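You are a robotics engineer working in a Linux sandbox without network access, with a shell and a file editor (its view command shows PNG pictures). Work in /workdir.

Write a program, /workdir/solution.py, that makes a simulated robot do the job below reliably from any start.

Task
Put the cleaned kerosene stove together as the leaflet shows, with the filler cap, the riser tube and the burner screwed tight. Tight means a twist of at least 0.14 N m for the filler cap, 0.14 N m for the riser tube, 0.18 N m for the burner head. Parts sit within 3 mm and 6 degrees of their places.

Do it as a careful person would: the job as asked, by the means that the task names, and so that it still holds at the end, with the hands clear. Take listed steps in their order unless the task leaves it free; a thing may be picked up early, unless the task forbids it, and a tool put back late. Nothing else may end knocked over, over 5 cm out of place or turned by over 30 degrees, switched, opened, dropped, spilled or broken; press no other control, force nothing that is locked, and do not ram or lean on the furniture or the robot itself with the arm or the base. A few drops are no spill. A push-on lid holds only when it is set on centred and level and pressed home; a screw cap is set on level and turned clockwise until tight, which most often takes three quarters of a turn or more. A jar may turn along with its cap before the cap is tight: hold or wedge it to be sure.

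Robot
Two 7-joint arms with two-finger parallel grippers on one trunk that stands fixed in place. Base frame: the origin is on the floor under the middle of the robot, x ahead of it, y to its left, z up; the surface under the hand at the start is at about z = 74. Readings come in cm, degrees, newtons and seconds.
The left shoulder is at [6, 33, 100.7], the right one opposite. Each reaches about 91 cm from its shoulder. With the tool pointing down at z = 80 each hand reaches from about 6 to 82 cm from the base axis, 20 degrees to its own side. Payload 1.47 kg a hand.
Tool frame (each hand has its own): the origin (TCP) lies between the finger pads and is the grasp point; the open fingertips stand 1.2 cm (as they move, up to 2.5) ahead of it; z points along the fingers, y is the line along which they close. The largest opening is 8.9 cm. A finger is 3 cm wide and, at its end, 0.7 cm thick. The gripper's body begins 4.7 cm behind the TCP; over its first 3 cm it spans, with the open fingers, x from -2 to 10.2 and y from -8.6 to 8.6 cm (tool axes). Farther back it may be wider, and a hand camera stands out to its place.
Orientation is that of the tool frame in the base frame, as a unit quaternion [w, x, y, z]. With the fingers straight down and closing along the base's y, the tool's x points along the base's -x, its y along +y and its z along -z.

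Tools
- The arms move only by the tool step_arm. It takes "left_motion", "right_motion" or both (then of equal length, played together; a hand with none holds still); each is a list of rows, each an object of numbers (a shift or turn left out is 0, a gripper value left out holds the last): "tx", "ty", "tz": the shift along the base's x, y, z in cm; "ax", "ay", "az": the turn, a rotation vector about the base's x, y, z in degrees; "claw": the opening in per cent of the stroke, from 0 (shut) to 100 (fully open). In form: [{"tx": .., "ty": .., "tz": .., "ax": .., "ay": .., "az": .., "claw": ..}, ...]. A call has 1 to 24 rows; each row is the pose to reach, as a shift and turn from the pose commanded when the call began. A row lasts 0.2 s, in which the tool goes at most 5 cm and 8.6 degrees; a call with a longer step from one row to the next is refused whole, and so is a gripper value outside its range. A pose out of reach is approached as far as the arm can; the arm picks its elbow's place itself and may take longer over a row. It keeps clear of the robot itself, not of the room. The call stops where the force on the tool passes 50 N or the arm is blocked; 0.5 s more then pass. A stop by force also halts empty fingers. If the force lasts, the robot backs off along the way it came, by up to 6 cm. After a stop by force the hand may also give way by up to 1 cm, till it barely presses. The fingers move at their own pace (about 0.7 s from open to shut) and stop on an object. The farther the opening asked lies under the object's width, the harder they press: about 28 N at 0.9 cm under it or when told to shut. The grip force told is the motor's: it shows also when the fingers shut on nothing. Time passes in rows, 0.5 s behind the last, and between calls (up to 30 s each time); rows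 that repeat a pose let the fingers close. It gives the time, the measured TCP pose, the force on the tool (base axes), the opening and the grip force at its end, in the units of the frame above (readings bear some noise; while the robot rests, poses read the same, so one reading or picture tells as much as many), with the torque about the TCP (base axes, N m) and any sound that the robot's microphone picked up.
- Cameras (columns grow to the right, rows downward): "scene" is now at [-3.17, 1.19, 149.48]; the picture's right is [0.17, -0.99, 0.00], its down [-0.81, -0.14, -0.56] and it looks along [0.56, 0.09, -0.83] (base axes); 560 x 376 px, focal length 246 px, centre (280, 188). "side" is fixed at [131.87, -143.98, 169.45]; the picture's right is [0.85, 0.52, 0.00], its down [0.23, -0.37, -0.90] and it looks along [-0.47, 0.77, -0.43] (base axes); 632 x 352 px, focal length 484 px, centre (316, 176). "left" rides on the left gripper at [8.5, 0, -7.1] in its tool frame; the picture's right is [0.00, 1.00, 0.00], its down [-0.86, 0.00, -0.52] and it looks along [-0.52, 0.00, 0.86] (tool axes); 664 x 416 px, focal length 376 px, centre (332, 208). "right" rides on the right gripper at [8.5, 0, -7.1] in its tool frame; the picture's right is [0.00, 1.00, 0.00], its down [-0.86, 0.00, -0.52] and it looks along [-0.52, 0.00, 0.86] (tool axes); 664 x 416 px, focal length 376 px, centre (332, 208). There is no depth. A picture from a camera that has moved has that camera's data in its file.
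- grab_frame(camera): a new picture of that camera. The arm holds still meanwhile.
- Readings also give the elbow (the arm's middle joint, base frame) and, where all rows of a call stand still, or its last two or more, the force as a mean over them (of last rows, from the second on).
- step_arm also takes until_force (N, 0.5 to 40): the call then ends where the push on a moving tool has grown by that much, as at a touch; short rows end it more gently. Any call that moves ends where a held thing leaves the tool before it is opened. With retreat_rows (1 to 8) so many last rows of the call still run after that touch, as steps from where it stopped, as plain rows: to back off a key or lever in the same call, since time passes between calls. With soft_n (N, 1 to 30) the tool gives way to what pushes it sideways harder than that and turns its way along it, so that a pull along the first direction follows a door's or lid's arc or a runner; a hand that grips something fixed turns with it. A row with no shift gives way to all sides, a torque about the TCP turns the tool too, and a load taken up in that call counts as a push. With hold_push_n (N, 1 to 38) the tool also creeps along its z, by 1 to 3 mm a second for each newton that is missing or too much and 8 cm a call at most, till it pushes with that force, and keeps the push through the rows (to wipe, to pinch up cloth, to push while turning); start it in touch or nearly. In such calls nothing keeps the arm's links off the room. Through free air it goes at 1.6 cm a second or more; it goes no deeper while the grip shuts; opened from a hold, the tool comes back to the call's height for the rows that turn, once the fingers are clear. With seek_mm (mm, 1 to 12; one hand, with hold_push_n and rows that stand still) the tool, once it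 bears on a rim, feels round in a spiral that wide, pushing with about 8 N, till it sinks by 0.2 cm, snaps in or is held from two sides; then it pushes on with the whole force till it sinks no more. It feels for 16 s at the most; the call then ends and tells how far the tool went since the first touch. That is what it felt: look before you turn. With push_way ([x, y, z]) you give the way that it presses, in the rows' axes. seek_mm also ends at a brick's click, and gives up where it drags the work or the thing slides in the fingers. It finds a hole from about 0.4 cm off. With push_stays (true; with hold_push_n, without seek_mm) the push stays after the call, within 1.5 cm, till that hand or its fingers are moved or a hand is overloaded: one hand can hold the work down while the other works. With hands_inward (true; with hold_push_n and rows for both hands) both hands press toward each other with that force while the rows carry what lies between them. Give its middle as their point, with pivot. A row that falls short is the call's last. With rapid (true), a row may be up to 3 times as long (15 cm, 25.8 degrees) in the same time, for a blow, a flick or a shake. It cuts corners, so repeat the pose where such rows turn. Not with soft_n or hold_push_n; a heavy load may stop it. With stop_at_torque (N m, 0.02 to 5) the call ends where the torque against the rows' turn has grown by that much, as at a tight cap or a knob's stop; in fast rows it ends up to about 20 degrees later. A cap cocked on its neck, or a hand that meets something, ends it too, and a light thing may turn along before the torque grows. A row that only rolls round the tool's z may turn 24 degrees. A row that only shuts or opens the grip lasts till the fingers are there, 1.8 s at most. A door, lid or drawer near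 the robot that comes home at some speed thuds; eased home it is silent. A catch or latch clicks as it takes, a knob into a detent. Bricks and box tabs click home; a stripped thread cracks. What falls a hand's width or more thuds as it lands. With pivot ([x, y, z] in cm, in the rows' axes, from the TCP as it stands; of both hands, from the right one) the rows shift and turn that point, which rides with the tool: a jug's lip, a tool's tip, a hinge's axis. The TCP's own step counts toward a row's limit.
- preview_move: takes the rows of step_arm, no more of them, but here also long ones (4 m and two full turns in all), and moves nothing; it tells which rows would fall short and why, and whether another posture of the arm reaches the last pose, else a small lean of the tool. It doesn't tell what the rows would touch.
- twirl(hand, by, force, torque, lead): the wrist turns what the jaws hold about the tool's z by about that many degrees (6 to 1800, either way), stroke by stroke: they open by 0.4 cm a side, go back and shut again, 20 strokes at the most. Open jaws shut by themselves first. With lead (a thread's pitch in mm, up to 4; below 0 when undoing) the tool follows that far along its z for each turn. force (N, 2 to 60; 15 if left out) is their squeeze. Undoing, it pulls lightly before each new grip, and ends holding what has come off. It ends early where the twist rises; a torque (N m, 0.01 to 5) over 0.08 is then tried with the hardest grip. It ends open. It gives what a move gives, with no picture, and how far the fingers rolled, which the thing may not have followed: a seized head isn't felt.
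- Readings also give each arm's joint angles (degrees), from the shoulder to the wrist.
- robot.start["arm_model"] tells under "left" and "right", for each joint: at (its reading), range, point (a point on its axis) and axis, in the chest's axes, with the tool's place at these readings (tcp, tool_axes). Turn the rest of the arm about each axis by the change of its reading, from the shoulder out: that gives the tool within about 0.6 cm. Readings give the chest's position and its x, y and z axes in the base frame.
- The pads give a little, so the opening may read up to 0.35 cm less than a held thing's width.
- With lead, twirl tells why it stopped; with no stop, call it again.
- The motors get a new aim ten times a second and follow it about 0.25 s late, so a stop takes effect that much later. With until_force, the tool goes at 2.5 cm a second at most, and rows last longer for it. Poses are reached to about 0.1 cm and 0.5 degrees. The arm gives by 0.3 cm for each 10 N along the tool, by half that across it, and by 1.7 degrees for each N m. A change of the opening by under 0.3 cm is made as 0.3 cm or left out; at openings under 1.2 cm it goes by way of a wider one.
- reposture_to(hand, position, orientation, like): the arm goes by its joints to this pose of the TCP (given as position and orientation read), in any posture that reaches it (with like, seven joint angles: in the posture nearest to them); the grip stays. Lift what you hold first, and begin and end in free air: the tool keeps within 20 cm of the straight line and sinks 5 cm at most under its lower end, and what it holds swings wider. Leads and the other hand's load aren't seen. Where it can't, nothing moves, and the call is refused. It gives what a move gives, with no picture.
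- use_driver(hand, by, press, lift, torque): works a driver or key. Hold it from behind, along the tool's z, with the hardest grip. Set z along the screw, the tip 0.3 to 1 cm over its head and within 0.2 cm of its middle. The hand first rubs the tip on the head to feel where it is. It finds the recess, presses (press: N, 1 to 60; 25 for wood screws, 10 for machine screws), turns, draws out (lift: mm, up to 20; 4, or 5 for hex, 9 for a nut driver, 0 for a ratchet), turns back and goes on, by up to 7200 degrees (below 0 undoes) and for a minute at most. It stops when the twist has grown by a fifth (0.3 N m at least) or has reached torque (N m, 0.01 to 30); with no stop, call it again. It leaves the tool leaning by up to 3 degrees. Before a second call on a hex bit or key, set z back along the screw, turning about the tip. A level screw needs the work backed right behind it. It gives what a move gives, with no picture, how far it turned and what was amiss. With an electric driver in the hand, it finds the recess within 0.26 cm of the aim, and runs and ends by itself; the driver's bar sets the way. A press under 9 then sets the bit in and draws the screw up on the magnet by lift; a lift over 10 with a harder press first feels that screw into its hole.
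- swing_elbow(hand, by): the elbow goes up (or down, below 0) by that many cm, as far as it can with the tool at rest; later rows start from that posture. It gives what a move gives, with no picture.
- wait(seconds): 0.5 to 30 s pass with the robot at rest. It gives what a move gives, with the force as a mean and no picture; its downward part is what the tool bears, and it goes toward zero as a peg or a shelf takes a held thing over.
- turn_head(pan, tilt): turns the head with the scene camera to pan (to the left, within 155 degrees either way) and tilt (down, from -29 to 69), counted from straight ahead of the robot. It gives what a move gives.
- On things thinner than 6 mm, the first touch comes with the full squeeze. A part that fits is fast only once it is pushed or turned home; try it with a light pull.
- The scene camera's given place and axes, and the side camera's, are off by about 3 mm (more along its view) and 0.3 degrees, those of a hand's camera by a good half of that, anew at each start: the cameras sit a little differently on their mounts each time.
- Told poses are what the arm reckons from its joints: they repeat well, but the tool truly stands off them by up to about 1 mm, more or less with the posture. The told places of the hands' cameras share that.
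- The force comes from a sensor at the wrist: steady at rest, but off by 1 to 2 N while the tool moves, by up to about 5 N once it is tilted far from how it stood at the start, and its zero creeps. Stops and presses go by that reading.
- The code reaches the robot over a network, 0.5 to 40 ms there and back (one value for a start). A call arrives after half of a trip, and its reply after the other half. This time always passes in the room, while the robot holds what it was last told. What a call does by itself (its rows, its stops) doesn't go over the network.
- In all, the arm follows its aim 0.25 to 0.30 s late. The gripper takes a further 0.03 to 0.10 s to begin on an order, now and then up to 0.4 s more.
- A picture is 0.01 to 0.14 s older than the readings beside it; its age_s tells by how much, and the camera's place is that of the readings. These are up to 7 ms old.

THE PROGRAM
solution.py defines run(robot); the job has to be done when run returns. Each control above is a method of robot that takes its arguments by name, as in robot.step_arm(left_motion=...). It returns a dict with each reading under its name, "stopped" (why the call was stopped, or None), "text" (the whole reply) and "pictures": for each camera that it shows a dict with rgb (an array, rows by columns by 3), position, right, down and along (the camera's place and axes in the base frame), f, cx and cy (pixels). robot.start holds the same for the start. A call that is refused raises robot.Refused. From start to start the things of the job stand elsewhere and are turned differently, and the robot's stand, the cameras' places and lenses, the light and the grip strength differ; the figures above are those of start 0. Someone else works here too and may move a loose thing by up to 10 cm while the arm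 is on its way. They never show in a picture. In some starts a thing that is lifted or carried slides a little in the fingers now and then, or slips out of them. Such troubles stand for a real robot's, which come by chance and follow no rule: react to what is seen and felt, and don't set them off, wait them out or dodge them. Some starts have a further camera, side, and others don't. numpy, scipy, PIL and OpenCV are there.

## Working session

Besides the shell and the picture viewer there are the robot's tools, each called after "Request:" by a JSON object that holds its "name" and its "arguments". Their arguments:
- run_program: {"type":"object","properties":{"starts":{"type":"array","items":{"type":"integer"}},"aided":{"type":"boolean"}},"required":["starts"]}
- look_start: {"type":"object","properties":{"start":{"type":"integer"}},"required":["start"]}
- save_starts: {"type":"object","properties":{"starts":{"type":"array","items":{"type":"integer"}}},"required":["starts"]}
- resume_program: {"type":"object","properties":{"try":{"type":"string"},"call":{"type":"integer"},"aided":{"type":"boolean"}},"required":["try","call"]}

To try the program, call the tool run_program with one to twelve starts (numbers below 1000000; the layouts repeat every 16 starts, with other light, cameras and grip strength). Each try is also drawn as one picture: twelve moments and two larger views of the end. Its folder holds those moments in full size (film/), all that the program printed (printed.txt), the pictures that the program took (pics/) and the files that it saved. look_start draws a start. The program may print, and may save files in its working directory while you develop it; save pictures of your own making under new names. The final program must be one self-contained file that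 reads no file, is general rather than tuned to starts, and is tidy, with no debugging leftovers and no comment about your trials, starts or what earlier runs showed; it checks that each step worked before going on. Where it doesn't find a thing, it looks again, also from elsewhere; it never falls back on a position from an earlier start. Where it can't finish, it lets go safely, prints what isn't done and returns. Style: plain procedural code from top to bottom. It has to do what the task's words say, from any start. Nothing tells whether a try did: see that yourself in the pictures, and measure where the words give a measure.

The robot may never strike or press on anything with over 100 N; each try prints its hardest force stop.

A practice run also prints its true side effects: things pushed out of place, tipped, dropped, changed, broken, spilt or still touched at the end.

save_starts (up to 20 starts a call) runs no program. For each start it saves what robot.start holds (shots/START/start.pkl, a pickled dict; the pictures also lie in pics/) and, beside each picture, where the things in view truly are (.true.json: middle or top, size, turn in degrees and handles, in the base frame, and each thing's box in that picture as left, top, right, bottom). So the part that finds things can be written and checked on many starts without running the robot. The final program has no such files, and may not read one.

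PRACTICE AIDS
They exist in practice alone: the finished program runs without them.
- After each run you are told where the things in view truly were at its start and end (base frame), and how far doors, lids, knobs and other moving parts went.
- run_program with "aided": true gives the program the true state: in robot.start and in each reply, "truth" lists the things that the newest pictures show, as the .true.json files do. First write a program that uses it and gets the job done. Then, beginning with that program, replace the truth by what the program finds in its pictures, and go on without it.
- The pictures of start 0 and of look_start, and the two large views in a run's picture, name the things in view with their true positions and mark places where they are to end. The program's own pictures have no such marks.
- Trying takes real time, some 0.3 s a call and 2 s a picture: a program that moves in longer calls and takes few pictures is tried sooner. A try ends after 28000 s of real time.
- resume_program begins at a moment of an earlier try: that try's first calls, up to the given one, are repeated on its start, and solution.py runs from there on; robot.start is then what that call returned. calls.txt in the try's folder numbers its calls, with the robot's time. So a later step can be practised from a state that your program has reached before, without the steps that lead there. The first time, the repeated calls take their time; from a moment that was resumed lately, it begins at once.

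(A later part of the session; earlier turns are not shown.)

```bash
cd /workdir && cat src/40_arms.py src/45_camera.py src/50_travel.py
```

```text
# ---------------------------------------------------------------------- arms

HANDS = ('left', 'right')
CAMERA_AXES = Rotation.from_matrix(np.array([[0, 1, 0], [-0.8563, 0, -0.5165], [-0.5165, 0, 0.8563]]).T).as_matrix()
SHOULDERS = {'left': np.array([6, 33, 100.7]), 'right': np.array([6, -33, 100.7])}
STROKE = 8.89


def other(hand):
    return HANDS[1 - HANDS.index(hand)]


class Trouble(Exception):
    """A step did not work out; the message says which."""


def call(control, **arguments):
    """Works one of the robot's controls and checks that the hands still hold their loads."""
    STATE['now'] = getattr(STATE['robot'], control)(**arguments)
    for hand in HANDS:
        name = STATE[hand]['load']
        if name and gap(hand) < STATE[hand]['held at'] - min(0.45, 0.6 * STATE[hand]['held at']):
            STATE[hand]['load'] = None
            STATE['fallen'][name] = POSES[name], tool(hand) @ STATE[hand]['grip']
            STATE['lost'].add(name)
            raise Trouble('the %s slipped out of the fingers' % name)
    return STATE['now']


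def reading(hand, what):
    return np.array(STATE['now'][hand + '_' + what], float)


def gap(hand):
    return float(reading(hand, 'finger_gap'))


def told_pose(hand):
    return frame(Rotation.from_quat(np.roll(reading(hand, 'orientation'), -1)).as_matrix(), reading(hand, 'position'))


def tool(hand):
    """The tool's pose, in the same reckoning as the hand's last picture."""
    return STATE[hand]['bias'] @ told_pose(hand)


def pointing_down(azimuth, p=(0, 0, 0)):
    """The tool pose with the fingers straight down and the camera toward the azimuth."""
    return frame(rot(Z, azimuth) @ rot(X, 180), p)


def upright(T):
    """The tool pose swung so that the fingers point straight down."""
    return frame(swing(T[:3, 2], -Z) @ T[:3, :3], T[:3, 3])


def forward(hand, q):
    """The tool's pose, the joints' axes and points on them, for the joint angles q."""
    model = STATE['robot'].start['arm_model'][hand]
    R, t = np.eye(3), np.array(STATE['robot'].start['chest position'])
    axes, points = np.array(model['axis']), np.array(model['point'])
    for i, change in enumerate(np.radians(q - np.array(model['at']))):
        after = R @ cv2.Rodrigues(axes[i] * change)[0]
        at = R @ points[i] + t
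        R, t = after, at - after @ points[i]
        axes[i], points[i] = R @ axes[i], at
    return frame(R @ np.array(model['tool_axes']).T, R @ model['tcp'] + t), axes, points


def limits(hand):
    return np.array(STATE['robot'].start['arm_model'][hand]['range']).T


def inverse(hand, T, q, relax=25, spare=4):
    """Joint angles near q that reach T, eased toward a plain posture; None if there are none."""
    low, high = limits(hand)
    q = np.array(q, float)
    for i in range(relax + 12):
        now, axes, points = forward(hand, q)
        error = np.r_[(T[:3, 3] - now[:3, 3]) / 30, cv2.Rodrigues(T[:3, :3] @ now[:3, :3].T)[0].ravel()]
        if i >= relax and np.linalg.norm(error) < 2e-3:
            return q if (q > low + spare).all() and (q < high - spare).all() else None
        J = np.r_[np.cross(axes, now[:3, 3] - points).T / 30, axes.T]
        solve = J.T @ np.linalg.inv(J @ J.T + 1e-3 * np.eye(6))
        step = solve @ error
        if i < relax:
            pull = np.maximum(low + 30 - q, 0) - np.maximum(q - high + 30, 0) - q * [0, 0, 0.3, 0, 0.05, 0, 0]
            step += (np.eye(7) - solve @ J) @ np.radians(pull)
        q += np.degrees(step * min(1, 0.5 / (np.abs(step).max() + 1e-9)))
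        if i < relax:
            q[4::2] = (q[4::2] + 180) % 360 - 180
    return None


def posture(hand, T):
    """Plain elbow-up joint angles for the tool pose T, or None."""
    side = 1 if hand == 'right' else -1
    wrist = apply(T, [0, 0, -24]) - SHOULDERS[hand]
    if np.linalg.norm(wrist) > 80:
        return None
    toward = heading(wrist)
    roll = (side * (toward - heading(upright(T)[:3, 0])) + 180) % 360 - 180
    q = inverse(hand, T, [side * toward, -10, 0, 120, 0, 70, roll])
    if q is None or abs(q[4]) < 115:
        return q
    flipped = inverse(hand, T, [*q[:4], q[4] - 180 * np.sign(q[4]), -q[5], q[6] - 180 * np.sign(q[6])])
    return q if flipped is None else flipped


def between(A, B, share):
    R = Rotation.from_rotvec(rotvec(B[:3, :3] @ A[:3, :3].T) * share, degrees=True).as_matrix()
    return frame(R @ A[:3, :3], A[:3, 3] + share * (B[:3, 3] - A[:3, 3]))


def distance(A, B):
    """The shift and the turn from one pose to another."""
    return np.linalg.norm(A[:3, 3] - B[:3, 3]), np.linalg.norm(rotvec(B[:3, :3] @ A[:3, :3].T))


def row(move=(0, 0, 0), spin=(0, 0, 0), opening=None):
    values = dict(zip(('tx', 'ty', 'tz', 'ax', 'ay', 'az'), map(float, np.r_[move, spin])))
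    if opening is not None:
        values['claw'] = float(np.clip(100 * opening / STROKE, 0, 100))
    return values


def ordered(hand):
    """The pose that the next rows count from: the one that the tool was last sent to, if it is there."""
    off, turned = distance(STATE[hand]['sent'], told_pose(hand))
    return STATE[hand]['sent'] if off < 0.15 and turned < 0.6 else told_pose(hand)


def play(hand, rows, **options):
    start, last = ordered(hand), list(rows[-1].values())
    reply = call('step_arm', **{hand + '_motion': rows}, **options)
    end = frame(cv2.Rodrigues(np.radians(last[3:6]))[0] @ start[:3, :3], start[:3, 3] + last[:3])
    STATE[hand]['sent'] = told_pose(hand) if reply['stopped'] else end
    return reply


def move(hand, T, pace=2.5, opening=None, **options):
    """Moves the tool straight to T at pace cm a row. Returns why it did not get there, or None."""
    start = STATE[hand]['bias'] @ ordered(hand)
    way, spin = T[:3, 3] - start[:3, 3], rotvec(T[:3, :3] @ start[:3, :3].T)
    count = int(max(1, np.linalg.norm(way) / pace + 0.99, np.linalg.norm(spin) / 7 + 0.99))
    shares = np.r_[0, np.arange(1, count + 1) / count, 1]
    if pace > 1 and count > 1:
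        shares = np.r_[0, np.arange(0.4, count) / count, 1, 1]
    for k in range(0, len(shares) - 1, 24):
        reply = play(hand, [row(way * s, spin * s, opening) for s in shares[k + 1:k + 25] - shares[k]], **options)
        if reply['stopped']:
            return reply['stopped']
    return 'it fell short' if distance(tool(hand), T)[0] > 1 else None


def set_gap(hand, opening):
    play(hand, [row(opening=opening)] * 2)

# ------------------------------------------------------------------- cameras

TOLD_MOUNT = {'left': frame(CAMERA_AXES, (8.53, 0, -7.12)), 'right': frame(CAMERA_AXES, (8.53, 0, -6.95))}


def look(hand):
    """Takes a picture with the hand's camera."""
    picture = STATE['robot'].grab_frame(camera=hand)['pictures'][hand]
    axes = Rotation.from_matrix(np.array([picture['right'], picture['down'], picture['along']]).T).as_matrix()
    T = frame(axes, picture['position']) @ np.linalg.inv(TOLD_MOUNT[hand])
    STATE[hand]['bias'] = T @ np.linalg.inv(told_pose(hand))
    rgb = cv2.GaussianBlur(picture['rgb'].astype(np.float32), (0, 0), 0.6)
    hiders = [(finger_shape(gap(hand)), T), (knuckle_shape(gap(hand)), T)]
    if STATE[hand]['load']:
        hiders.append((SHAPES[kind(STATE[hand]['load'])], T @ STATE[hand]['grip']))
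    return {'rgb': rgb, 'T': T @ STATE[hand]['mount'], 'f': picture['f'], 'tool': T, 'hand': hand, 'gap': gap(hand),
            'hiders': hiders, 'centre': np.array([picture['cx'], picture['cy']]) - 0.5, 'fresh': np.ones_like(rgb[..., 0]), 'cues': {}}


def calibrate(hand, views):
    """Finds how the camera sits on its mount from the fingers' outlines at several openings."""
    seen = [{**view, 'T': TOLD_MOUNT[hand], 'hiders': [(view['hiders'][1][0], np.eye(4))], 'shape': view['hiders'][0][0]} for view in views]
    centre = shift(TOLD_MOUNT[hand][:3, 3])
    for view in seen:
        view['shape'] = {**view['shape'], 'V': view['shape']['V'] - centre[:3, 3]}
    tries = [fit(None, centre @ shift(dx, 0, dz), seen, [0.25] * 3 + [0.17] * 3, (12, 7, 4, 2, 2), centre, True)
             for dx, dz in ((0, 0), (0.25, 0.25), (-0.25, -0.25))]
    T, support = max(tries, key=lambda t: t[1])
    STATE[hand]['mount'] = centre @ np.linalg.inv(T) @ TOLD_MOUNT[hand]
    for view in views:
        view['T'] = view['tool'] @ STATE[hand]['mount']
    return support


def camera_pose(hand, target, azimuth, slant, range_):
    """The tool pose that puts the camera range_ from the target, on the azimuth's side and slant from above it."""
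    R = rot(Z, azimuth) @ rot(Y, slant - 31.1) @ rot(X, 180)
    eye = np.asarray(target, float) - R @ CAMERA_AXES[:, 2] * range_
    return frame(R, eye - R @ TOLD_MOUNT[hand][:3, 3])

# -------------------------------------------------------------------- travel

NOTHING = np.array([[500.0, 0, 0]])
PARKED = {'left': pointing_down(-90, (24, 52, 112)), 'right': pointing_down(90, (24, -52, 112))}
MARGINS = np.array([0.1, 0.1, 0.15, 0.15, 0.4, 0.4, 0.8, 0.8, 0.8, 1.2])


def hand_points(T, opening):
    boxes = [np.mgrid[tuple(slice(a, b, 1j * (2 + (b - a) // 1.5)) for a, b in zip(*corners))] for corners in hand_boxes(opening)]
    return apply(T, np.vstack([grid.reshape(3, -1).T for grid in boxes]))


def arm_points(hand, q, opening):
    """Points on the hand and the arm for the joint angles q."""
    T, _, joints = forward(hand, q)
    line = np.vstack([np.linspace(joints[a], joints[b], n) for a, b, n in ((1, 3, 7), (3, 4, 10), (4, 6, 4))] +
                     [np.linspace(joints[1], joints[1] - 25 * Z, 6)])
    ball = [6 * unit(d) for d in np.mgrid[-1:2, -1:2, -1:2].reshape(3, -1).T]
    return np.r_[hand_points(T, opening), (line[:, None] + ball).reshape(-1, 3)]


def things(*but):
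    """Points on all that is on the table, but for the named things."""
    but = [*but, *(STATE[hand]['load'] for hand in HANDS)]
    return np.vstack([STATE['clutter']] + [apply(T, POINTS[kind(name)]) for name, T in POSES.items() if name not in but])


def obstacles(hand):
    """Points on what the hand must keep clear of."""
    return np.r_[things(), arm_points(other(hand), reading(other(hand), 'joint angles'), gap(other(hand)))]


def surroundings(hand, *but):
    """A search tree of what the hand must keep clear of once the other one is parked, but for the named things."""
    return cKDTree(np.r_[things(*but), arm_points(other(hand), posture(other(hand), PARKED[other(hand)]), STROKE)])


def clearance(T, opening, points):
    """How far the hand at T is from the points and the table, beyond a margin for each of its parts."""
    boxes = hand_boxes(opening)
    own = apply(np.linalg.inv(T), points)
    own = own[(np.abs(own - [0, 0, -12]) < [14, 13, 19]).all(1), None]
    apart = np.maximum(boxes[:, 0] - own, own - boxes[:, 1]).max(2).min(0, initial=4)
    above = T[2, 3] + np.minimum(boxes[:, 0] * T[2, :3], boxes[:, 1] * T[2, :3]).sum(1) - TABLE
    return (np.minimum(apart, above) - MARGINS).min()


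def arm_clearance(hand, q, tree):
    """How far the forearm and the wrist are from the things, the table and the other shoulder's column."""
    T, _, joints = forward(hand, q)
    forearm = np.r_[np.linspace(joints[3], joints[4], 8), np.linspace(joints[4], joints[6], 3)]
    away = np.r_[forearm, apply(T, np.outer([0, -10, -20, -28], Z))] - SHOULDERS[other(hand)]
    column = np.linalg.norm(away - np.clip(away[:, 2:], -25, 9) * Z, axis=1).min()
    return min(tree.query(forearm, distance_upper_bound=20)[0].min() - 7, forearm[:, 2].min() - TABLE - 7, column - 20)


def mishaps(hand, T):
    """How often the hand has failed to get to a pose like T."""
    return sum(distance(T, P)[0] < 6.5 and distance(T, P)[1] < 20 for P in STATE[hand]['missed'])


def slack(name):
    """How far a part may slide in the fingers."""
    return 4.0 if name in LEGS else 1.0


def room_at(hand, T, opening, tree, sliding=False):
    """The clearance of the hand and its load, if asked also after a slide."""
    room, name = clearance(T, opening, tree.data), STATE[hand]['load']
    if name:
        points = apply(T @ STATE[hand]['grip'], POINTS[kind(name)][::4])
        points = np.r_[points, points - slack(name) * Z] if sliding else points
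        room = min(room, tree.query(points, distance_upper_bound=4)[0].min(), points[:, 2].min() - TABLE)
    return room


def ease(hand, T, openings, tree):
    """How well the hand can work at T, with room around and above it and the wrist far from its stops.

    None if it cannot.
    """
    if angle(T[:3, 2], -Z) > 82:
        return None
    room = min(clearance(T, opening, tree.data) for opening in openings)
    q = posture(hand, T) if room > 0 else None
    if q is None or arm_clearance(hand, q, tree) < 1:
        return None
    back = T @ shift(0, 0, -5)
    if posture(hand, back) is None or min(clearance(shift(0, 0, up) @ back, max(openings), tree.data) for up in (0, 5, 12)) < 0.9:
        return None
    rolled, stretched = (q[6] / 220) ** 4, (np.linalg.norm(T[:3, 3] - SHOULDERS[hand]) / 110) ** 4
    folded, straight_wrist = (max(q[3] - 155, 0) / 25) ** 2, max(30 - abs(q[5]), 0) / 60
    return min(room, 0.3) - rolled - stretched - folded - straight_wrist - (angle(T[:3, 2], -Z) / 120) ** 2 - 0.5 * mishaps(hand, T)


def room_between(hand, a, b, tree):
    """The least clearance of the arm, the hand and its load on the way between two postures; it gives up under 0.8.

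    A way that swings wide or low, or tips the load about, has none, because the robot would not take it.
    """
    steps = np.linspace(0, 1, int(np.abs(b - a) @ [0.5, 0.5, 0.4, 0.4, 0.2, 0.2, 0.1]) + 2)
    A, B = forward(hand, a)[0], forward(hand, b)[0]
    line, least = np.linspace(A[:3, 3], B[:3, 3], 30), 9
    for share in np.concatenate([steps[k::4] for k in (2, 0, 1, 3)]):
        q = a + share * (b - a)
        T = forward(hand, q)[0]
        if np.linalg.norm(line - T[:3, 3], axis=1).min() > 18 or T[2, 3] < line[:, 2].min() - 4:
            return 0
        if STATE[hand]['load'] and angle(A[2, :3], T[2, :3]) + angle(T[2, :3], B[2, :3]) > angle(A[2, :3], B[2, :3]) + 35:
            return 0
        least = min(least, room_at(hand, T, gap(hand), tree, True), arm_clearance(hand, q, tree))
        if least < 0.8:
            break
    return least


def exits(hand, T, opening, tree, q=None):
    """Poses straight above T, and from a tight spot also aslant, as far as there is room and reach.

    Each comes with its posture, which follows on from q if that is given.
    """
    found, room = [], room_at(hand, T, opening, tree)
    aslant = [-T[:3, 2]] + [unit(rot(Z, a) @ X + 0.5 * Z) for a in range(0, 360, 60)]
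    for way, lengths in [(Z, (0, 3, 6, 10, 15, 21, 28, 36))] + [(way, (1.5, 3, 5)) for way in aslant if room < 0.8]:
        for length in lengths:
            P = shift(length * way) @ T
            there = posture(hand, P) if q is None else inverse(hand, P, q, 0, 0) if length else q
            if there is None or room_at(hand, P, opening, tree) < min(room, 0.5) - 0.2:
                break
            found.append((P, there))
    return found


def detours(hand, A, B):
    """Lists of (pose, posture) to pass between A and B: none, one aside, or two with the fingers down to unwind the wrist."""
    halfway, across = between(A, B, 0.5), unit(np.cross(B[:3, 3] - A[:3, 3], Z))
    poses = [shift(across * aside + Z * up) @ P for P in ([halfway, upright(halfway)] if halfway[2, 2] > -0.95 else [halfway])
             for aside in (0, 10, -10, 20, -20) for up in (4, 12, 20, 28)]
    found = [[]] + [[(P, q)] for P in poses for q in [posture(hand, P)] if q is not None]
    for up in (8, 18) if STATE[hand]['load'] and max(A[2, 2], B[2, 2]) > -0.95 else ():
        ends = ([shift(0, 0, up) @ upright(T) @ turn(Z, roll) for roll in (0, 50, -50)] for T in (A, B))
        firsts, seconds = ([(P, q) for P in some for q in [posture(hand, P)] if q is not None] for some in ends)
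        found += [[first, second] for first in firsts for second in seconds]
    return found


def clear_ways(hand, T, opening, tree, lowest):
    """Yields ways to T that go up, across, perhaps by a detour, and down, as lists of (pose, posture).

    They begin and end at the two lowest heights or above, as far as the arm reaches.
    """
    start = tool(hand)
    ends = exits(hand, start, gap(hand), tree, reading(hand, 'joint angles')), exits(hand, T, opening, tree)
    rises, falls = ([end for end in some if end[0][2, 3] > z - 0.5] or some[-1:] for some, z in zip(ends, lowest))
    ways = [[a, *detour, b] for detour in detours(hand, start, T) for a in rises for b in falls]
    lengths = [np.linalg.norm(np.diff([start[:3, 3], *(P[:3, 3] for P, _ in way), T[:3, 3]], axis=0), axis=1).sum() + 6 * len(way)
               for way in ways]
    rooms, narrow = {}, []
    for k in np.argsort(lengths):
        while narrow and lengths[k] > lengths[narrow[0]] + 30:
            yield ways[narrow.pop(0)]
        room = 9
        for a, b in zip(ways[k], ways[k][1:]):
            if room >= 0.8 and (id(a), id(b)) not in rooms:
                rooms[id(a), id(b)] = room_between(hand, a[1], b[1], tree)
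            room = min(room, rooms.get((id(a), id(b)), 0))
        if room >= 2:
            yield ways[k]
        elif room >= 0.8:
            narrow.append(k)
    yield from (ways[k] for k in narrow)


def jump(hand, T, q):
    """Takes the arm by its joints to T. Returns whether it got there."""
    told = np.linalg.inv(STATE[hand]['bias']) @ T
    try:
        call('reposture_to', hand=hand, position=told[:3, 3].tolist(), like=q.tolist(),
             orientation=np.roll(Rotation.from_matrix(told[:3, :3]).as_quat(), 1).tolist())
    except STATE['robot'].Refused:
        return False
    STATE[hand]['sent'] = told
    return distance(tool(hand), T)[0] < 1


def glide(hand, T, tree):
    """Takes the tool straight to T, if there is room and reach. Returns whether it got there."""
    start = tool(hand)
    if min(room_at(hand, between(start, T, share), gap(hand), tree, True) for share in np.linspace(0, 1, 40)) < 0.8:
        return False
    way = [row(T[:3, 3] - start[:3, 3], rotvec(T[:3, :3] @ start[:3, :3].T))]
    return 'fall short' not in STATE['robot'].preview_move(**{hand + '_motion': way})['text'] and not move(hand, T)


def go(hand, T, opening=None):
    """Takes the tool to T over or round what is in the way, and sets the opening before it comes down."""
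    tree, heights = cKDTree(obstacles(hand)), np.array([tool(hand)[2, 3], T[2, 3]])
    for higher, skipped in (((0, 0), 0), ((3, 3), 0), ((6, 6), 0), ((10, 10), 0), ((10, 15), 3), ((0, 0), 6), ((0, 0), 20)):
        way = next(islice(clear_ways(hand, T, opening or gap(hand), tree, heights + higher), skipped, None), None)
        if way is None:
            continue
        if distance(tool(hand), way[0][0])[0] > 0.3:
            move(hand, way[0][0])
        if all(jump(hand, P, q) or glide(hand, P, tree) for P, q in way[1:]):
            if opening and abs(opening - gap(hand)) > 0.15:
                set_gap(hand, opening)
            if distance(tool(hand), T)[0] < 0.3 or not move(hand, T):
                return
            break
    STATE[hand]['missed'].append(T)
    raise Trouble('the %s hand did not get through' % hand)


def park(hand):
    if distance(tool(hand), PARKED[hand])[0] > 3:
        go(hand, PARKED[hand])


def engage(hand):
    """Makes room for the hand by putting the other one aside."""
    park(other(hand))
    STATE['engaged'] = hand
```

```bash
cd /workdir && cat src/55_survey.py src/57_fallen.py
```

```text
# ------------------------------------------------------------ finding things

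STATIONS = {'right': [(44, -33, 90, 12), (34, -18, 0, 22), (44, 0, -80, 15), (55, -14, 140, 22)],
            'left': [(48, 42, -90, 12), (36, 26, 0, 22), (46, 8, 80, 15), (57, 30, -140, 22)]}
LARGE = ('rack', 'board', 'tank', 'pan ring')
SMALL = ('filler cap', 'spirit cup', 'burner head', 'riser tube', 'flame cap', 'flame ring', 'pump plunger')
TOP = np.mgrid[16:84:0.8, -56:62:0.8].reshape(2, -1).T
SURE, LIKELY = 0.5, 0.3   # merits of a sighting


def centre_of(name):
    return apply(POSES[name], middle(kind(name)))


def near(centre, radius):
    spots = np.mgrid[-radius:radius + 0.1:0.6, -radius:radius + 0.1:0.6].reshape(2, -1).T
    return spots[np.linalg.norm(spots, axis=1) <= radius] + centre[:2]


def vacant(name, spots):
    """The spots that no other thing is known to take up."""
    others = [apply(T, POINTS[kind(thing)]) for thing, T in POSES.items() if thing != name]
    points = np.vstack([p[(p[:, 2] > TABLE + PLATE + 0.3) & (p[:, 2] < TABLE + 6)] for p in others])
    spots = spots[cKDTree(points[:, :2]).query(spots, distance_upper_bound=1)[0] > 0.7]
    return spots[cKDTree(STATE['clutter'][:, :2]).query(spots, distance_upper_bound=2)[0] > 1.5]


def find_clutter(views, least):
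    """Points that fill the large, light things which are no part of the stove, such as the leaflet.

    Those that cover less than least cm2 are left out.
    """
    grid = np.mgrid[30:105:2, -70:70:2, TABLE + 0.5:TABLE + 29:2].transpose(1, 2, 3, 0)
    seen, empty = np.zeros((2, *grid.shape[:3]), bool)
    for view in views:
        maps = cues(view, 1).reshape(*view['rgb'].shape[:2], -1)
        light = (maps[..., BRASS] > 0.5) | (maps[..., DARK] < np.median(maps[..., DARK][maps[..., PLAIN] > 0]) - 0.7)
        light = cv2.morphologyEx(np.float32(light), cv2.MORPH_CLOSE, np.ones((25, 25)))
        u = project(view, grid)[0]
        plain = cues_at(view, 1, np.moveaxis(u, -1, 0))[..., PLAIN] > 0
        seen |= plain
        empty |= plain & (sample(light, u) < 0.5)
    feet = grid[:, :, 0]
    stove = cKDTree(np.vstack([apply(T, POINTS[kind(name)])[:, :2] for name, T in POSES.items()]))
    footprint = ndimage.binary_opening((seen & ~empty)[..., 0] & (stove.query(feet[..., :2])[0] > 3), np.ones((3, 3)))
    labels = ndimage.label(footprint)[0]
    footprint &= 4 * np.bincount(labels.ravel())[labels] >= least
    return np.r_[grid[footprint[..., None] & ~empty], NOTHING]


def overview(hand):
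    """Pictures of the hand's half of the table from high above it, from other places each time."""
    engage(hand)
    aside = rot(Z, 130 * STATE['surveys']) @ X * 6 * (STATE['surveys'] > 0)
    views = []
    for (x, y, azimuth, slant), opening in zip(STATIONS[hand], (STROKE, 6.5, 4.0, STROKE)):
        go(hand, camera_pose(hand, aside + (x, y, TABLE), azimuth, slant, 45), opening)
        views.append(look(hand))
    return views


def place_stove(T):
    """Takes T as the tank's pose, and moves all that is on it along."""
    change = T @ np.linalg.inv(POSES.get('tank', T))
    POSES.update({name: change @ POSES[name] for name in STATE['mounted']}, tank=T)


def find_all(views):
    """Finds all that is not on the stove yet. Returns whether the tank and the rack are known."""
    for name in LARGE + SMALL:
        if name == SMALL[0]:
            if not {'tank', 'rack'} <= POSES.keys():
                return False
            POSES.update({leg: POSES['rack'] @ slot for leg, slot in zip(LEGS, RACK_SLOTS) if leg not in STATE['taken']})
            STATE['clutter'] = find_clutter(views, 160)
        if name not in STATE['mounted'] and not (name == 'tank' and name in POSES and find_stove(views)):
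            T, merit = candidates(name, views, TOP if name in LARGE else vacant(name, TOP))[0]
            if merit > LIKELY or name not in (*POSES, 'tank', 'rack'):
                place_stove(T) if name == 'tank' else POSES.update({name: T})
                note(name, merit)
    STATE['clutter'] = find_clutter(views, 36)
    return True


def survey():
    """Looks over the whole table with both hands and finds the things on it."""
    views = []
    for hand in HANDS:
        views += overview(hand)
        if not STATE['surveys']:
            calibrate(hand, views[-4:])
    STATE['surveys'] += 1
    if not find_all(views):
        raise Trouble('the tank and the rack were not both found')
    STATE['overview'] = [{**view, 'cues': {}} for view in views]


def among(name, views):
    """The views with all the things that may hide the named one."""
    but = (name, *PLATES, *(STATE[hand]['load'] for hand in HANDS))
    others = [(SHAPES[kind(thing)], T) for thing, T in POSES.items() if thing not in but]
    return [{**view, 'hiders': view['hiders'] + others} for view in views]


def viewpoints(hand, name):
    """Two tool poses from which the hand sees a thing from different sides, and their merit, which is -9 if there are none."""
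    range_, slant = {'pan ring': (32, 30), 'leg': (30, 45), 'tank': (34, 25)}.get(kind(name), (22, 35))
    tree, poses, azimuth = surroundings(hand), {}, heading(tool(hand)[:3, 0])
    opening = gap(hand) if STATE[hand]['load'] else STROKE
    for aside in range(-180, 180, 30):
        for cost, (farther, flatter) in enumerate(((0, 0), (5, -10), (0, 15), (11, -20), (8, 20), (0, 30), (18, -25), (28, -25))):
            T = camera_pose(hand, centre_of(name), azimuth + aside, slant + flatter, range_ + farther)
            merit = ease(hand, T, [opening], tree) if room_at(hand, T, opening, tree) > 2.2 else None
            if merit is not None:
                poses[aside] = (merit - cost / 8, T)
                break
    pairs = [(poses[a][0] + poses[b][0] - abs(a) / 1000 - abs(abs(a - b) - 90) / 100, a, b)
             for a in poses for b in poses if 0 < abs(a - b) <= 150]
    merit, *sides = max(pairs, default=[-9])
    return merit, [poses[aside][1] for aside in sides]


def look_at(name):
    """Two pictures of a thing from different sides, taken by the hand that is best placed."""
    plans = {hand: viewpoints(hand, name) for hand in HANDS}
    hand = max(HANDS, key=lambda hand: plans[hand][0] + 0.3 * (hand == STATE['engaged']))
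    if not plans[hand][1]:
        raise Trouble('neither hand can look at the %s' % name)
    engage(hand)
    views = []
    for T in plans[hand][1]:
        go(hand, T, None if STATE[hand]['load'] else STROKE)
        views.append(look(hand))
    return views


def best_fit(shape, starts, views, spread, reach, likely=1):
    """The best of the fits from several starting poses, of which the first few are more likely than the others."""
    fits = [fit(shape, T, views, spread, reach) for T in starts]
    return fits[np.argmax([support + 0.035 * (k < likely) + 0.015 * (k == 0) for k, (_, support) in enumerate(fits)])]


def polish(name, T, views, steps, spread, reach=(4, 2.5, 2)):
    """Fits a part from T and from poses shifted by the steps either way, since thin walls have edges close together."""
    starts = [T] + [shift(side * step) @ T for step in steps for side in (1, -1)]
    return best_fit(SHAPES[kind(name)], starts, views, spread, reach)


def refit(name, T, views):
    """Fits a part that does not lie on the ground, allowing that it sits higher than was thought, or askew."""
    ups = [T @ shift(0, 0, up) for up in (0, 0.5, 1.1)]
    lean = min(10, 60 / np.ptp(SHAPES[kind(name)]['V'], axis=0).max())
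    starts = ups + [ups[1] @ turn(rot(Z, a) @ X, lean) for a in range(0, 360, 90)]
    spread = [0.25, 0.25, 0.3, lean / 2, lean / 2, 0.01 if name in PROFILES else 3]
    return best_fit(SHAPES[kind(name)], starts, among(name, views), spread, (8, 4, 2.5, 2))


def propped(name):
    """Whether a part was last seen in the rack or on the stove."""
    return name in STATE['fallen'] or (abs(POSES[name][2, 2]) > 0.9 if name in LEGS else centre_of(name)[2] > TABLE + 6)


def sight(name):
    """Finds a loose part anew: where it was last seen, then round there, then on the whole table."""
    for _ in range(4):
        if name in STATE['lost']:
            recover(name)
        views, before = look_at(name), centre_of(name)
        T, merit = refit(name, POSES[name], views) if propped(name) else candidates(kind(name), views, near(before, 1.8))[0]
        if merit < (LIKELY if propped(name) else SURE):
            T, merit = max(candidates(kind(name), views, vacant(name, near(before, 14)))[:1] + [(T, merit)], key=lambda f: f[1])
        if merit > LIKELY:
            POSES[name] = T
        if merit > LIKELY and abs(T[2, 2]) < 0.995:
            POSES[name] = polish(name, T, among(name, views), 0.3 * np.eye(3), [0.3] * 3 + [3] * 3)[0]
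        note(name, merit)
        moved = np.linalg.norm(centre_of(name) - before)
        if merit > LIKELY and moved < 0.5 or merit > 0.42 and moved < 3:
            return
        if merit <= LIKELY and name in STATE['taken']:
            STATE['fallen'].setdefault(name, (POSES[name], POSES[name]))
            STATE['lost'].add(name)
        elif merit <= LIKELY:
            survey()
    raise Trouble('the %s was not found' % name)


def find_stove(views, but=None):
    """Fits the tank, with the parts that sit firmly on it but the named one, to the views. Returns whether they show it there."""
    before, firm = POSES['tank'], ['tank'] + [name for name in STATE['mounted'] if name in SMALL and name != but]
    loose = [(SHAPES[kind(name)], POSES[name]) for name in STATE['mounted'] if name not in firm]
    shape = mesh(*[(apply(np.linalg.inv(before) @ POSES[name], V), F) for name in firm for V, F in SOLIDS[name]])
    level = frame(rot(Z, heading(before[:3, 0])), [*before[:2, 3], TABLE])
    T, support = best_fit(shape, [level @ turn(Z, a) for a in (0, 6, -6, 12, -12)],
                          [{**view, 'hiders': view['hiders'] + loose} for view in views], [0.4, 0.4, 0.1, 0.05, 0.05, 3], (8, 4, 2.5, 2))
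    if support > 0.25:
        place_stove(T)
    note('tank', support)
    return support > 0.25


def seek_stove():
    """Looks for the tank round where it was last seen."""
    for _ in range(2):
        views = look_at('tank')
        T, merit = candidates('tank', views, near(centre_of('tank'), 13))[0]
        if merit > 0.2:
            place_stove(T)
        if find_stove(views):
            return
    raise Trouble('the tank was not found')
# -------------------------------------------------------------- fallen parts


def relief(name):
    """A function that gives, over any points, the height of the top of all known things but the named one."""
    def cells(points):
        return tuple(np.clip((points[..., k] + 100) / 0.6, 0, 399).astype(int) for k in (0, 1))

    points, heights = things(name), np.full((400, 400), TABLE)
    np.maximum.at(heights, cells(points), points[:, 2])
    return lambda points: heights[cells(points)]


def look_again(before):
    """Takes a picture from the same place as an earlier one. Only what has changed in it counts as fresh."""
    engage(before['hand'])
    go(before['hand'], before['tool'], before['gap'])
    view = look(before['hand'])
    return changes(view, before)


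def changes(view, before):
    pixels = np.moveaxis(np.indices(view['fresh'].shape)[::-1], 0, -1)
    new, old = np.log(view['rgb'] + 80), np.log(sample(before['rgb'], project(before, on_level(view, pixels, TABLE))[0]) + 80)
    old += np.median(new - old, (0, 1))
    beyond = np.maximum(new - cv2.dilate(old, np.ones((3, 3))), cv2.erode(old, np.ones((3, 3))) - new).max(2)
    return {**view, 'fresh': cv2.dilate(np.float32(cv2.blur(beyond, (3, 3)) > 0.04), np.ones((7, 7)))}


def unexplained(name, view):
    """The view without the edges of all other known things."""
    fresh = np.ones_like(view['fresh'])
    for thing in POSES.keys() - {name}:
        front = [hider for hider in among(thing, [view])[0]['hiders'] if hider[1] is not POSES[name]]
        columns, rows = np.int32(outline({**view, 'hiders': front}, SHAPES[kind(thing)], POSES[thing], 1.5)[1] + 0.5).T
        fresh[rows, columns] = 0
    return {**view, 'fresh': view['fresh'] * cv2.erode(fresh, np.ones((5, 5))), 'cues': {}}


def climb(name, views, centres, rotations, rounds):
    """Lets many poses of a thing's middle climb, each on its own, to likelier ones, and drops the worst round by round."""
    chance, size = np.random.default_rng(0), np.ptp(SHAPES[name]['V'], axis=0).max()
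    for count, tries, width, blur in rounds:
        change = chance.normal(0, width, (count, tries, 6)) * np.repeat([0.5, 1.6 / size], 3)
        change[:, 0] = 0
        centres = (centres[:count, None] + change[..., :3]).reshape(-1, 3)
        rotations = np.repeat(rotations[:count], tries, 0) @ Rotation.from_rotvec(change[..., 3:].reshape(-1, 3)).as_matrix()
        score = likeness(name, views, centres, rotations, blur, 1 + (blur > 2)).reshape(count, tries)
        best = (np.argmax(score, 1) + tries * np.arange(count))[np.argsort(-score.max(1))]
        centres, rotations = centres[best], rotations[best]
    return centres, rotations


def tumbled(name, views, spots):
    """Likely poses of a part that lies near one of the spots, on or against other things, turned in any way."""
    shape, chance, top = kind(name), np.random.default_rng(), relief(name)
    blur = 3 if name in SMALL else 6
    centres, rotations, scores = [], [], []
    for R in Rotation.random(400, random_state=chance).as_matrix():
        there = np.c_[spots[chance.choice(len(spots), 400)], np.zeros(400)]
        points = (POINTS[shape][::1 + len(POINTS[shape]) // 100] - middle(shape)) @ R.T
        there[:, 2] = (top(points + there[:, None]) - points[:, 2]).max(1) - 0.2
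        centres, rotations = centres + [there], rotations + [np.broadcast_to(R, (400, 3, 3))]
        scores.append(likeness(shape, views, there, rotations[-1], blur, 2))
    order = np.argsort(-np.concatenate(scores))
    centres, rotations = climb(shape, views, np.vstack(centres)[order], np.vstack(rotations)[order],
                               [(2000, 15, 1.5, blur), (1000, 20, 1, 3), (500, 30, 0.7, 3), (250, 40, 0.5, 2), (120, 50, 0.35, 1)])
    poses = [frame(R, centre - R @ middle(shape)) for centre, R in zip(centres, rotations)]
    found = []
    for T in poses:
        if all(distance(T, P)[0] > 1 or angle(T[:3, 2], P[:3, 2]) > 20 for P in found):
            found.append(T)
    if name in LEGS:
        ways = np.array([T @ shift(0, 0, 9.5) @ turn(X, flip) @ turn(Z, roll) @ shift(0, 0, slide - 9.5)
                         for T in found[:4] for flip in (0, 180) for roll in range(0, 360, 30) for slide in (-3, -1.5, 0, 1.5, 3)])
        centres, rotations = climb(shape, views, (ways @ [*middle(shape), 1])[:, :3], ways[:, :3, :3],
                                   [(len(ways), 30, 0.7, 2), (100, 60, 0.5, 2), (30, 100, 0.3, 1), (10, 200, 0.2, 1)])
        found = [frame(R, centre - R @ middle(shape)) for centre, R in zip(centres, rotations)]
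    return found[:6]


def recover(name):
    """Finds a part that has fallen: back where it was, on its seat, on the ground, or propped on something."""
    source, left = STATE['fallen'][name]
    points = apply(left, POINTS[kind(name)])
    POSES[name] = shift(0, 0, min((relief(name)(points) - points[:, 2]).max(), 0)) @ left
    views = look_at(name)
    found = [refit(name, T, views) for T in (source, rest_on_seat(name))]
    if max(merit for _, merit in found) < 0.42:
        views += [look_again(view) for view in STATE['overview']]
        found += locate(name, views, source, centre_of(name))
    T, merit = max(found, key=lambda f: f[1])
    if merit < LIKELY:
        raise Trouble('the %s was not found' % name)
    POSES[name] = T
    STATE['lost'].remove(name)


def locate(name, views, source, spot):
    shape, found = kind(name), []
    views = [unexplained(name, view) for view in views]
    flat = [T for T, _ in candidates(shape, views, vacant(name, TOP))]
    for k, T in enumerate(flat + tumbled(name, views, near(spot, 14 if name in SMALL else 20))):
        T, support = fit(SHAPES[shape], T, among(name, views), [0.4] * 3 + [6] * 3, (6, 3, 2))
        like = likeness(shape, views, apply(T, middle(shape))[None], T[None, :3, :3], 1)[0]
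        log('   guess', k < len(flat), apply(T, middle(shape)), T[:3, 2], round(support, 2), round(like, 2))
        found.append((T, (support + like) / 2))
    return found
```

```bash
cd /workdir && cat src/60_grasp.py
```

```text
# ------------------------------------------------------------------ grasping

# Grips: the width, the height of the grip's middle, how far the fingertips reach beyond it,
# and by how much the tool may lean off the part's axis.
GRIPS = {'filler cap': [(2.86, 0.95, 0.5, (0,)), (2.86, 0.9, 0.3, (30, 45, 60, 75)), (2.86, 0.55, 0.15, (115, 130, 145))],
         'pump plunger': [(2.38, 6.45, 1.0, (0, 20, 40)), (2.38, 6.45, 0.25, (60, 75, 90, 115, 140))],
         'riser tube': [(2.64, 1.1, 0.65, (0,)), (2.64, 1.15, 0.4, (35, 65, 75, 90)), (2.64, 1.15, 0.1, (45, 55))],
         'spirit cup': [(5.38, 0.7, 0.45, (0,)), (5.38, 0.9, 0.3, (35, 50)), (5.38, 0.25, 0.15, (130, 145))],
         'burner head': [(4.18, 4.15, 0.5, (0,)), (5.36, 3.35, 0.9, (20, 35, 50, 65, 90, 150)), (5.36, 3.1, 0.45, (115, 125, 135))],
         'flame ring': [(4.98, 1.1, 0.6, (0,)), (4.98, 1.2, 0.25, (20, 35, 50))],
         'flame cap': [(2.36, 1.75, 0.4, (0,)), (3.38, 1.1, 0.3, (30, 50, 65, 90, 125, 150))],
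         'leg': [(0.48, 15.5, 1.9, (0, 20, 35)), (0.98, 14.5, -0.95, (45, 55))],
         'pan ring': [(2.7, 0.55, 1.0, (0,)), (2.7, 0.55, 0.35, (0,))]}
PROBES = [(0, 0), (0, 0.08), (0, -0.08), (0.28, 0), (-0.28, 0), (0, 0.16), (0, -0.16), (0.28, 0.1), (-0.28, -0.1),
          (0.28, -0.1), (-0.28, 0.1), (0.55, 0), (-0.55, 0), (0, 0.25), (0, -0.25)]


def grasp(name, grip, lean, roll=0):
    """A tool pose in the part's frame: rolled about the part's axis and leaning off it about the jaws' line."""
    width, height, reach, _ = grip
    return (shift(0, 7.54 * (name == 'pan ring'), height) @ turn(Z, roll) @ turn(X, 180) @ turn(Y, lean)
            @ shift(0, 0, reach - fingertip(width)))


def grasps(name):
    """All grasps of a part as (awkwardness, tool pose, width), the easiest first; a small part may also be taken by its ends.

    A grasp is awkward as far as it leans, or if it hides a leg's arm from the camera.
    """
    found = []
    for grip in GRIPS[kind(name)]:
        rolls = (0, 180) if name == 'pan ring' else (0,) if name in PROFILES else (0, 180) if grip[0] < 0.6 else (90, 270)
        found += [(abs(lean) + 100 * (name in LEGS and roll == 180), grasp(name, grip, lean, roll), grip[0])
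                  for lean in sorted({side * lean for lean in grip[3] for side in (1, -1)}) for roll in rolls]
    if name in SMALL:
        length = 2 * middle(name)[2]
        found += [(90, shift(0, 0, length / 2) @ turn(X, 90) @ shift(0, 0, 0.4 - fingertip(length)), length)]
    return sorted(found, key=lambda f: f[0])


def alike(name, P):
    """The poses that differ from P only by a roll of a round part, and are worth trying."""
    if name not in PROFILES:
        return [P]
    level = frame(rot(Z, heading(P[:3, 2])) @ rot(Y, angle(P[:3, 2], Z)), P[:3, 3])
    return [level @ turn(Z, roll) for roll in range(0, 360, 15)]


def way_out(P):
    """The direction in which a part at P is lifted."""
    return P[:3, 2] if P[2, 2] > 0.7 else Z


def can_lift(hand, T, way, width, tree):
    return (all(clearance(shift(length * way) @ T, width, tree.data) > least for length, least in ((2, 0), (4, 0.3), (6, 0.8), (9, 0.8)))
            and posture(hand, shift(8.7 * way) @ T) is not None)


def ways_to_hold(hand, name, P, G, width, tree, spares):
    """The ways in which the jaws can shut or open on a part at P with the grasp G, as (ease, pose, opening), the best first."""
    for spare in spares:
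        ways = [(ease(hand, Q @ G, (width + spare, width), tree), Q) for Q in alike(name, P)]
        ways = [(merit + 0.1 * spare, Q, width + spare) for merit, Q in ways
                if merit is not None and can_lift(hand, Q @ G, way_out(P), width, tree)]
        if ways:
            return sorted(ways, key=lambda way: -way[0])
    return []


def options(name, P, choices, trees, spares=(2.0, 1.4, 0.9, 0.6)):
    """Those of the choices (hand, number of the grasp) that work on a part at P, each with its ways."""
    every = grasps(name)
    found = {(hand, k): ways_to_hold(hand, name, P, *every[k][1:], trees[hand], spares) for hand, k in choices}
    return {choice: ways for choice, ways in found.items() if ways}


def best_plan(name, takes, puts):
    """The best of the options that serve both to take a part and to put it; its merit is -9 if there is none."""
    plans = [{'merit': -9}]
    for hand, k in sorted(takes.keys() & puts.keys()):
        (awkward, G, width), (merit, P, opening), ways = grasps(name)[k], takes[hand, k][0], puts[hand, k]
        plans.append({'merit': merit + ways[0][0] + 0.02 * min(len(ways), 5) - awkward / 300 - 0.3 * STATE['tried'][name, hand, k],
                      'hand': hand, 'number': k, 'pose': P, 'grasp': G, 'width': width, 'opening': opening})
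    return max(plans, key=lambda plan: plan['merit'])


def free_spots(name):
    """A few spots with even ground and room for the part, amid the things that stand on the table."""
    cloud = things(name)
    corners = np.vstack([apply(POSES[thing], SHAPES[thing]['V'])[:, :2] for thing in ('tank', *PLATES)])
    spots = TOP[Delaunay(corners).find_simplex(TOP) >= 0][::3]
    size = np.ptp(SHAPES[kind(name)]['V'], axis=0).max() / 2 + 0.5
    rim = np.array([rot(Z, a) @ X * size for a in range(0, 360, 30)])
    even = np.ptp(ground(np.c_[spots, 0 * spots[:, 0]][:, None] + rim), axis=1) == 0
    room = cKDTree(cloud[cloud[:, 2] > TABLE + PLATE + 0.3, :2]).query(spots)[0]
    merit = np.minimum(room, 10) - np.linalg.norm(spots - centre_of(name)[:2], axis=1) / 20
    chosen = []
    for i in np.argsort(-merit):
        if even[i] and room[i] > size + 0.5 and all(np.linalg.norm(spots[i] - spot) > 7 for spot in chosen):
            chosen.append(spots[i])
    return chosen[:5]


def places_to_lay(name):
    """Poses in which the part can be set down for a while, the most upright first."""
    spots = free_spots(name)
    slots = [POSES['rack'] @ slot for leg, slot in zip(LEGS, RACK_SLOTS) if leg == name]
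    return [laid(name, spot, rot(Z, yaw) @ rest) for rest in rests(kind(name)) if rest[2, 2] > -0.6 for spot in spots
            for yaw in range(0, 360, 360 if rest[2, 2] > 0.99 else 45)] + slots


def route(name, goal):
    """A plan that brings the part to goal, or else to a place from which it can be taken there.

    Returns the plan and that place, if there is one.
    """
    trees = {hand: surroundings(hand, name) for hand in HANDS}
    for most, good in ((0, 0.6), (180, -5)):
        choices = [(hand, k) for hand in HANDS for k, (awkward, _, _) in enumerate(grasps(name)) if awkward <= most]
        takes = options(name, POSES[name], choices, trees)
        plan = best_plan(name, takes, options(name, goal, takes, trees, [0.8]))
        if plan['merit'] > good:
            return plan, None
    finals, routes = options(name, goal, choices, trees, [0.8]), []
    for place in places_to_lay(name):
        plan = best_plan(name, takes, options(name, place, takes, trees, [0.8]))
        if plan['merit'] > -5 and len(routes) < 12:
            then = best_plan(name, options(name, place, finals, trees, [1.4]), finals)
            if then['merit'] > -5:
                routes.append((plan['merit'] + then['merit'] + place[2, 2], plan, place))
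    if routes:
        return max(routes, key=lambda way: way[0])[1:]
    raise Trouble('there is no way to take the %s' % name)


def take(name, plan):
    """Picks a part up, after a last look at it from just before the grasp."""
    hand, P, G, width = plan['hand'], plan['pose'], plan['grasp'], plan['width']
    STATE['tried'][name, hand, plan['number']] += 1
    engage(hand)
    go(hand, P @ G @ shift(0, 0, -5), min(plan['opening'] + 1, STROKE))
    view = look(hand)
    spread = [0.15, 0.15, 0.15, 0.7, 0.7, 0.01 if name in PROFILES else 1]
    T, support = polish(name, P, among(name, [view]), 0.25 * view['T'][:3, :2].T, spread, (7, 4, 2.5, 2))
    log('  last look', round(support, 2), T[:3, 3] - P[:3, 3], round(distance(T, P)[1], 1))
    if support < 0.22:
        raise Trouble('the %s is no longer where it was seen' % name)
    move(hand, T @ G @ shift(0, 0, -3.5), opening=plan['opening'])
    move(hand, T @ G, 1.0, until_force=4)
    reached = distance(tool(hand), T @ G)[0] < 0.3
    if reached:
        set_gap(hand, max(width - 1.0, 0))
    log('took', name, reached, gap(hand), width, (np.linalg.inv(T @ G) @ tool(hand))[:3, 3])
    if not reached or abs(gap(hand) - width) > 0.4:
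        set_gap(hand, plan['opening'])
        move(hand, T @ G @ shift(0, 0, -5))
        raise Trouble('the fingers missed the %s' % name)
    grip = np.linalg.inv(tool(hand)) @ T
    grip[1, 3] -= apply(grip @ G, [0, 0, 2])[1]
    STATE[hand].update({'load': name, 'grip': grip, 'held at': gap(hand)})
    STATE['taken'].add(name)
    move(hand, shift(6 * way_out(T)) @ tool(hand))


def in_hand(hand, view):
    """Measures how the load sits in the fingers, where it may have slid or swung."""
    name, grip = STATE[hand]['load'], STATE[hand]['grip']
    shape = SHAPES[kind(name)]
    seen = {**view, 'T': STATE[hand]['mount'], 'hiders': [(hider, np.eye(4)) for hider, _ in view['hiders'][:2]]}
    pads = shift(0, 0, fingertip(gap(hand)) - 0.7)
    own = {**shape, 'V': apply(np.linalg.inv(pads) @ grip, shape['V']), 'N': shape['N'] @ grip[:3, :3].T}
    down = -view['tool'][2, :3] * [1, 0, 1]
    step = min(10, 50 / np.ptp(own['V'], axis=0).max())
    slides = np.arange(0, slack(name) + 0.1, 0.5)
    starts = [shift(down * slide) @ pads @ turn(Y, step * k) for k in (0, 1, -1, 2, -2) for slide in slides]
    spread = [0.12, 0.05, 0.3, 1, 0.5, 1] if name in LEGS else [0.12, 0.05, 0.12, 4 if name == 'pan ring' else 1, 3, 1]
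    T, support = best_fit(own, starts, [seen], spread, (8, 4, 2.5, 2), len(slides))
    log('in hand', round(support, 2), T[:3, 3] - pads[:3, 3], rotvec(T[:3, :3]))
    STATE[hand]['grip'] = T @ np.linalg.inv(pads) @ grip
    view['hiders'][2] = (shape, view['tool'] @ STATE[hand]['grip'])
    return support


def carry_to(hand, P):
    """The tool pose that puts the load at P."""
    return P @ np.linalg.inv(STATE[hand]['grip'])


def ways_to_put(hand, goal):
    name, G = STATE[hand]['load'], np.linalg.inv(STATE[hand]['grip'])
    return [way[1] for way in ways_to_hold(hand, name, goal, G, gap(hand) + 0.1, surroundings(hand), [0.7])]


def let_go(hand):
    name = STATE[hand]['load']
    POSES[name], STATE[hand]['load'] = tool(hand) @ STATE[hand]['grip'], None
    set_gap(hand, gap(hand) + 0.9)
    move(hand, tool(hand) @ shift(0, 0, -5))


def load_from(hand, goal):
    """Where the load is, in the goal's frame."""
    return (np.linalg.inv(goal) @ tool(hand) @ STATE[hand]['grip'])[:3, 3]


def lower(hand, goal, force):
    """Lowers the load along the goal's axis till it meets the force. Returns how far it is above the goal."""
    beyond = 0.15 if STATE[hand]['load'] == 'pan ring' else 0.6
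    move(hand, carry_to(hand, goal @ shift(0, 0, -beyond)), 0.4, until_force=force)
    log('  lowered', round(load_from(hand, goal)[2], 2))
    return load_from(hand, goal)[2]


def probe(hand, goal, entry):
    """Lowers a long part into its hole, trying a little aside as long as it meets the rim. Returns whether it went in."""
    for dx, dy in PROBES:
        aside = goal @ shift(dx, dy, 0)
        move(hand, carry_to(hand, aside @ shift(0, 0, max(load_from(hand, goal)[2], entry) + 0.4)))
        height = lower(hand, aside, 3)
        if 1 < height < entry - 0.3:
            height = lower(hand, aside, 8)
        if height <= 1:
            return True
    return False


def feel(hand, goal):
    """Lowers a round part onto its seat, feeling round for the way in if it meets the rim. Returns whether it went in."""
    move(hand, carry_to(hand, goal @ shift(0, 0, load_from(hand, goal)[2])))
    if lower(hand, goal, 7) > 0.22:
        play(hand, [row()] * 4, hold_push_n=9, seek_mm=4, push_way=(-goal[:3, 2]).tolist())
        log('seek', load_from(hand, goal))
    x, y, height = load_from(hand, goal)
    return height <= 0.22 or lower(hand, goal @ shift(x, y, 0), 7) <= 0.22


def insert(hand, goal, entry):
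    """Brings the load straight down to the goal, which it begins to enter at the height entry, and lets go."""
    name = STATE[hand]['load']
    above = carry_to(hand, goal @ shift(0, 0, entry + slack(name) + 1))
    if np.linalg.norm(load_from(hand, goal)[:2]) > 2 or distance(tool(hand), above)[1] > 10:
        go(hand, above)
    if not (probe(hand, goal, entry) if entry > 2 else feel(hand, goal)):
        move(hand, shift(goal[:3, 2] * (entry + 2)) @ tool(hand))
        raise Trouble('the %s did not go in' % name)
    let_go(hand)


def lay_down(hand, places):
    """Sets the load down gently at the first of the places that the hand can reach."""
    name = STATE[hand]['load']
    engage(hand)
    for place in places:
        for P in ways_to_put(hand, place)[:1]:
            in_rack = name in LEGS and P[2, 2] > 0.9
            go(hand, carry_to(hand, shift(0, 0, 8 if in_rack else 4) @ P))
            in_hand(hand, look(hand))
            if in_rack:
                return insert(hand, P, 3)
            move(hand, carry_to(hand, shift(0, 0, -0.6) @ P), 0.4, until_force=3)
            return let_go(hand)
    raise Trouble('there is no place to lay the %s down' % name)
```

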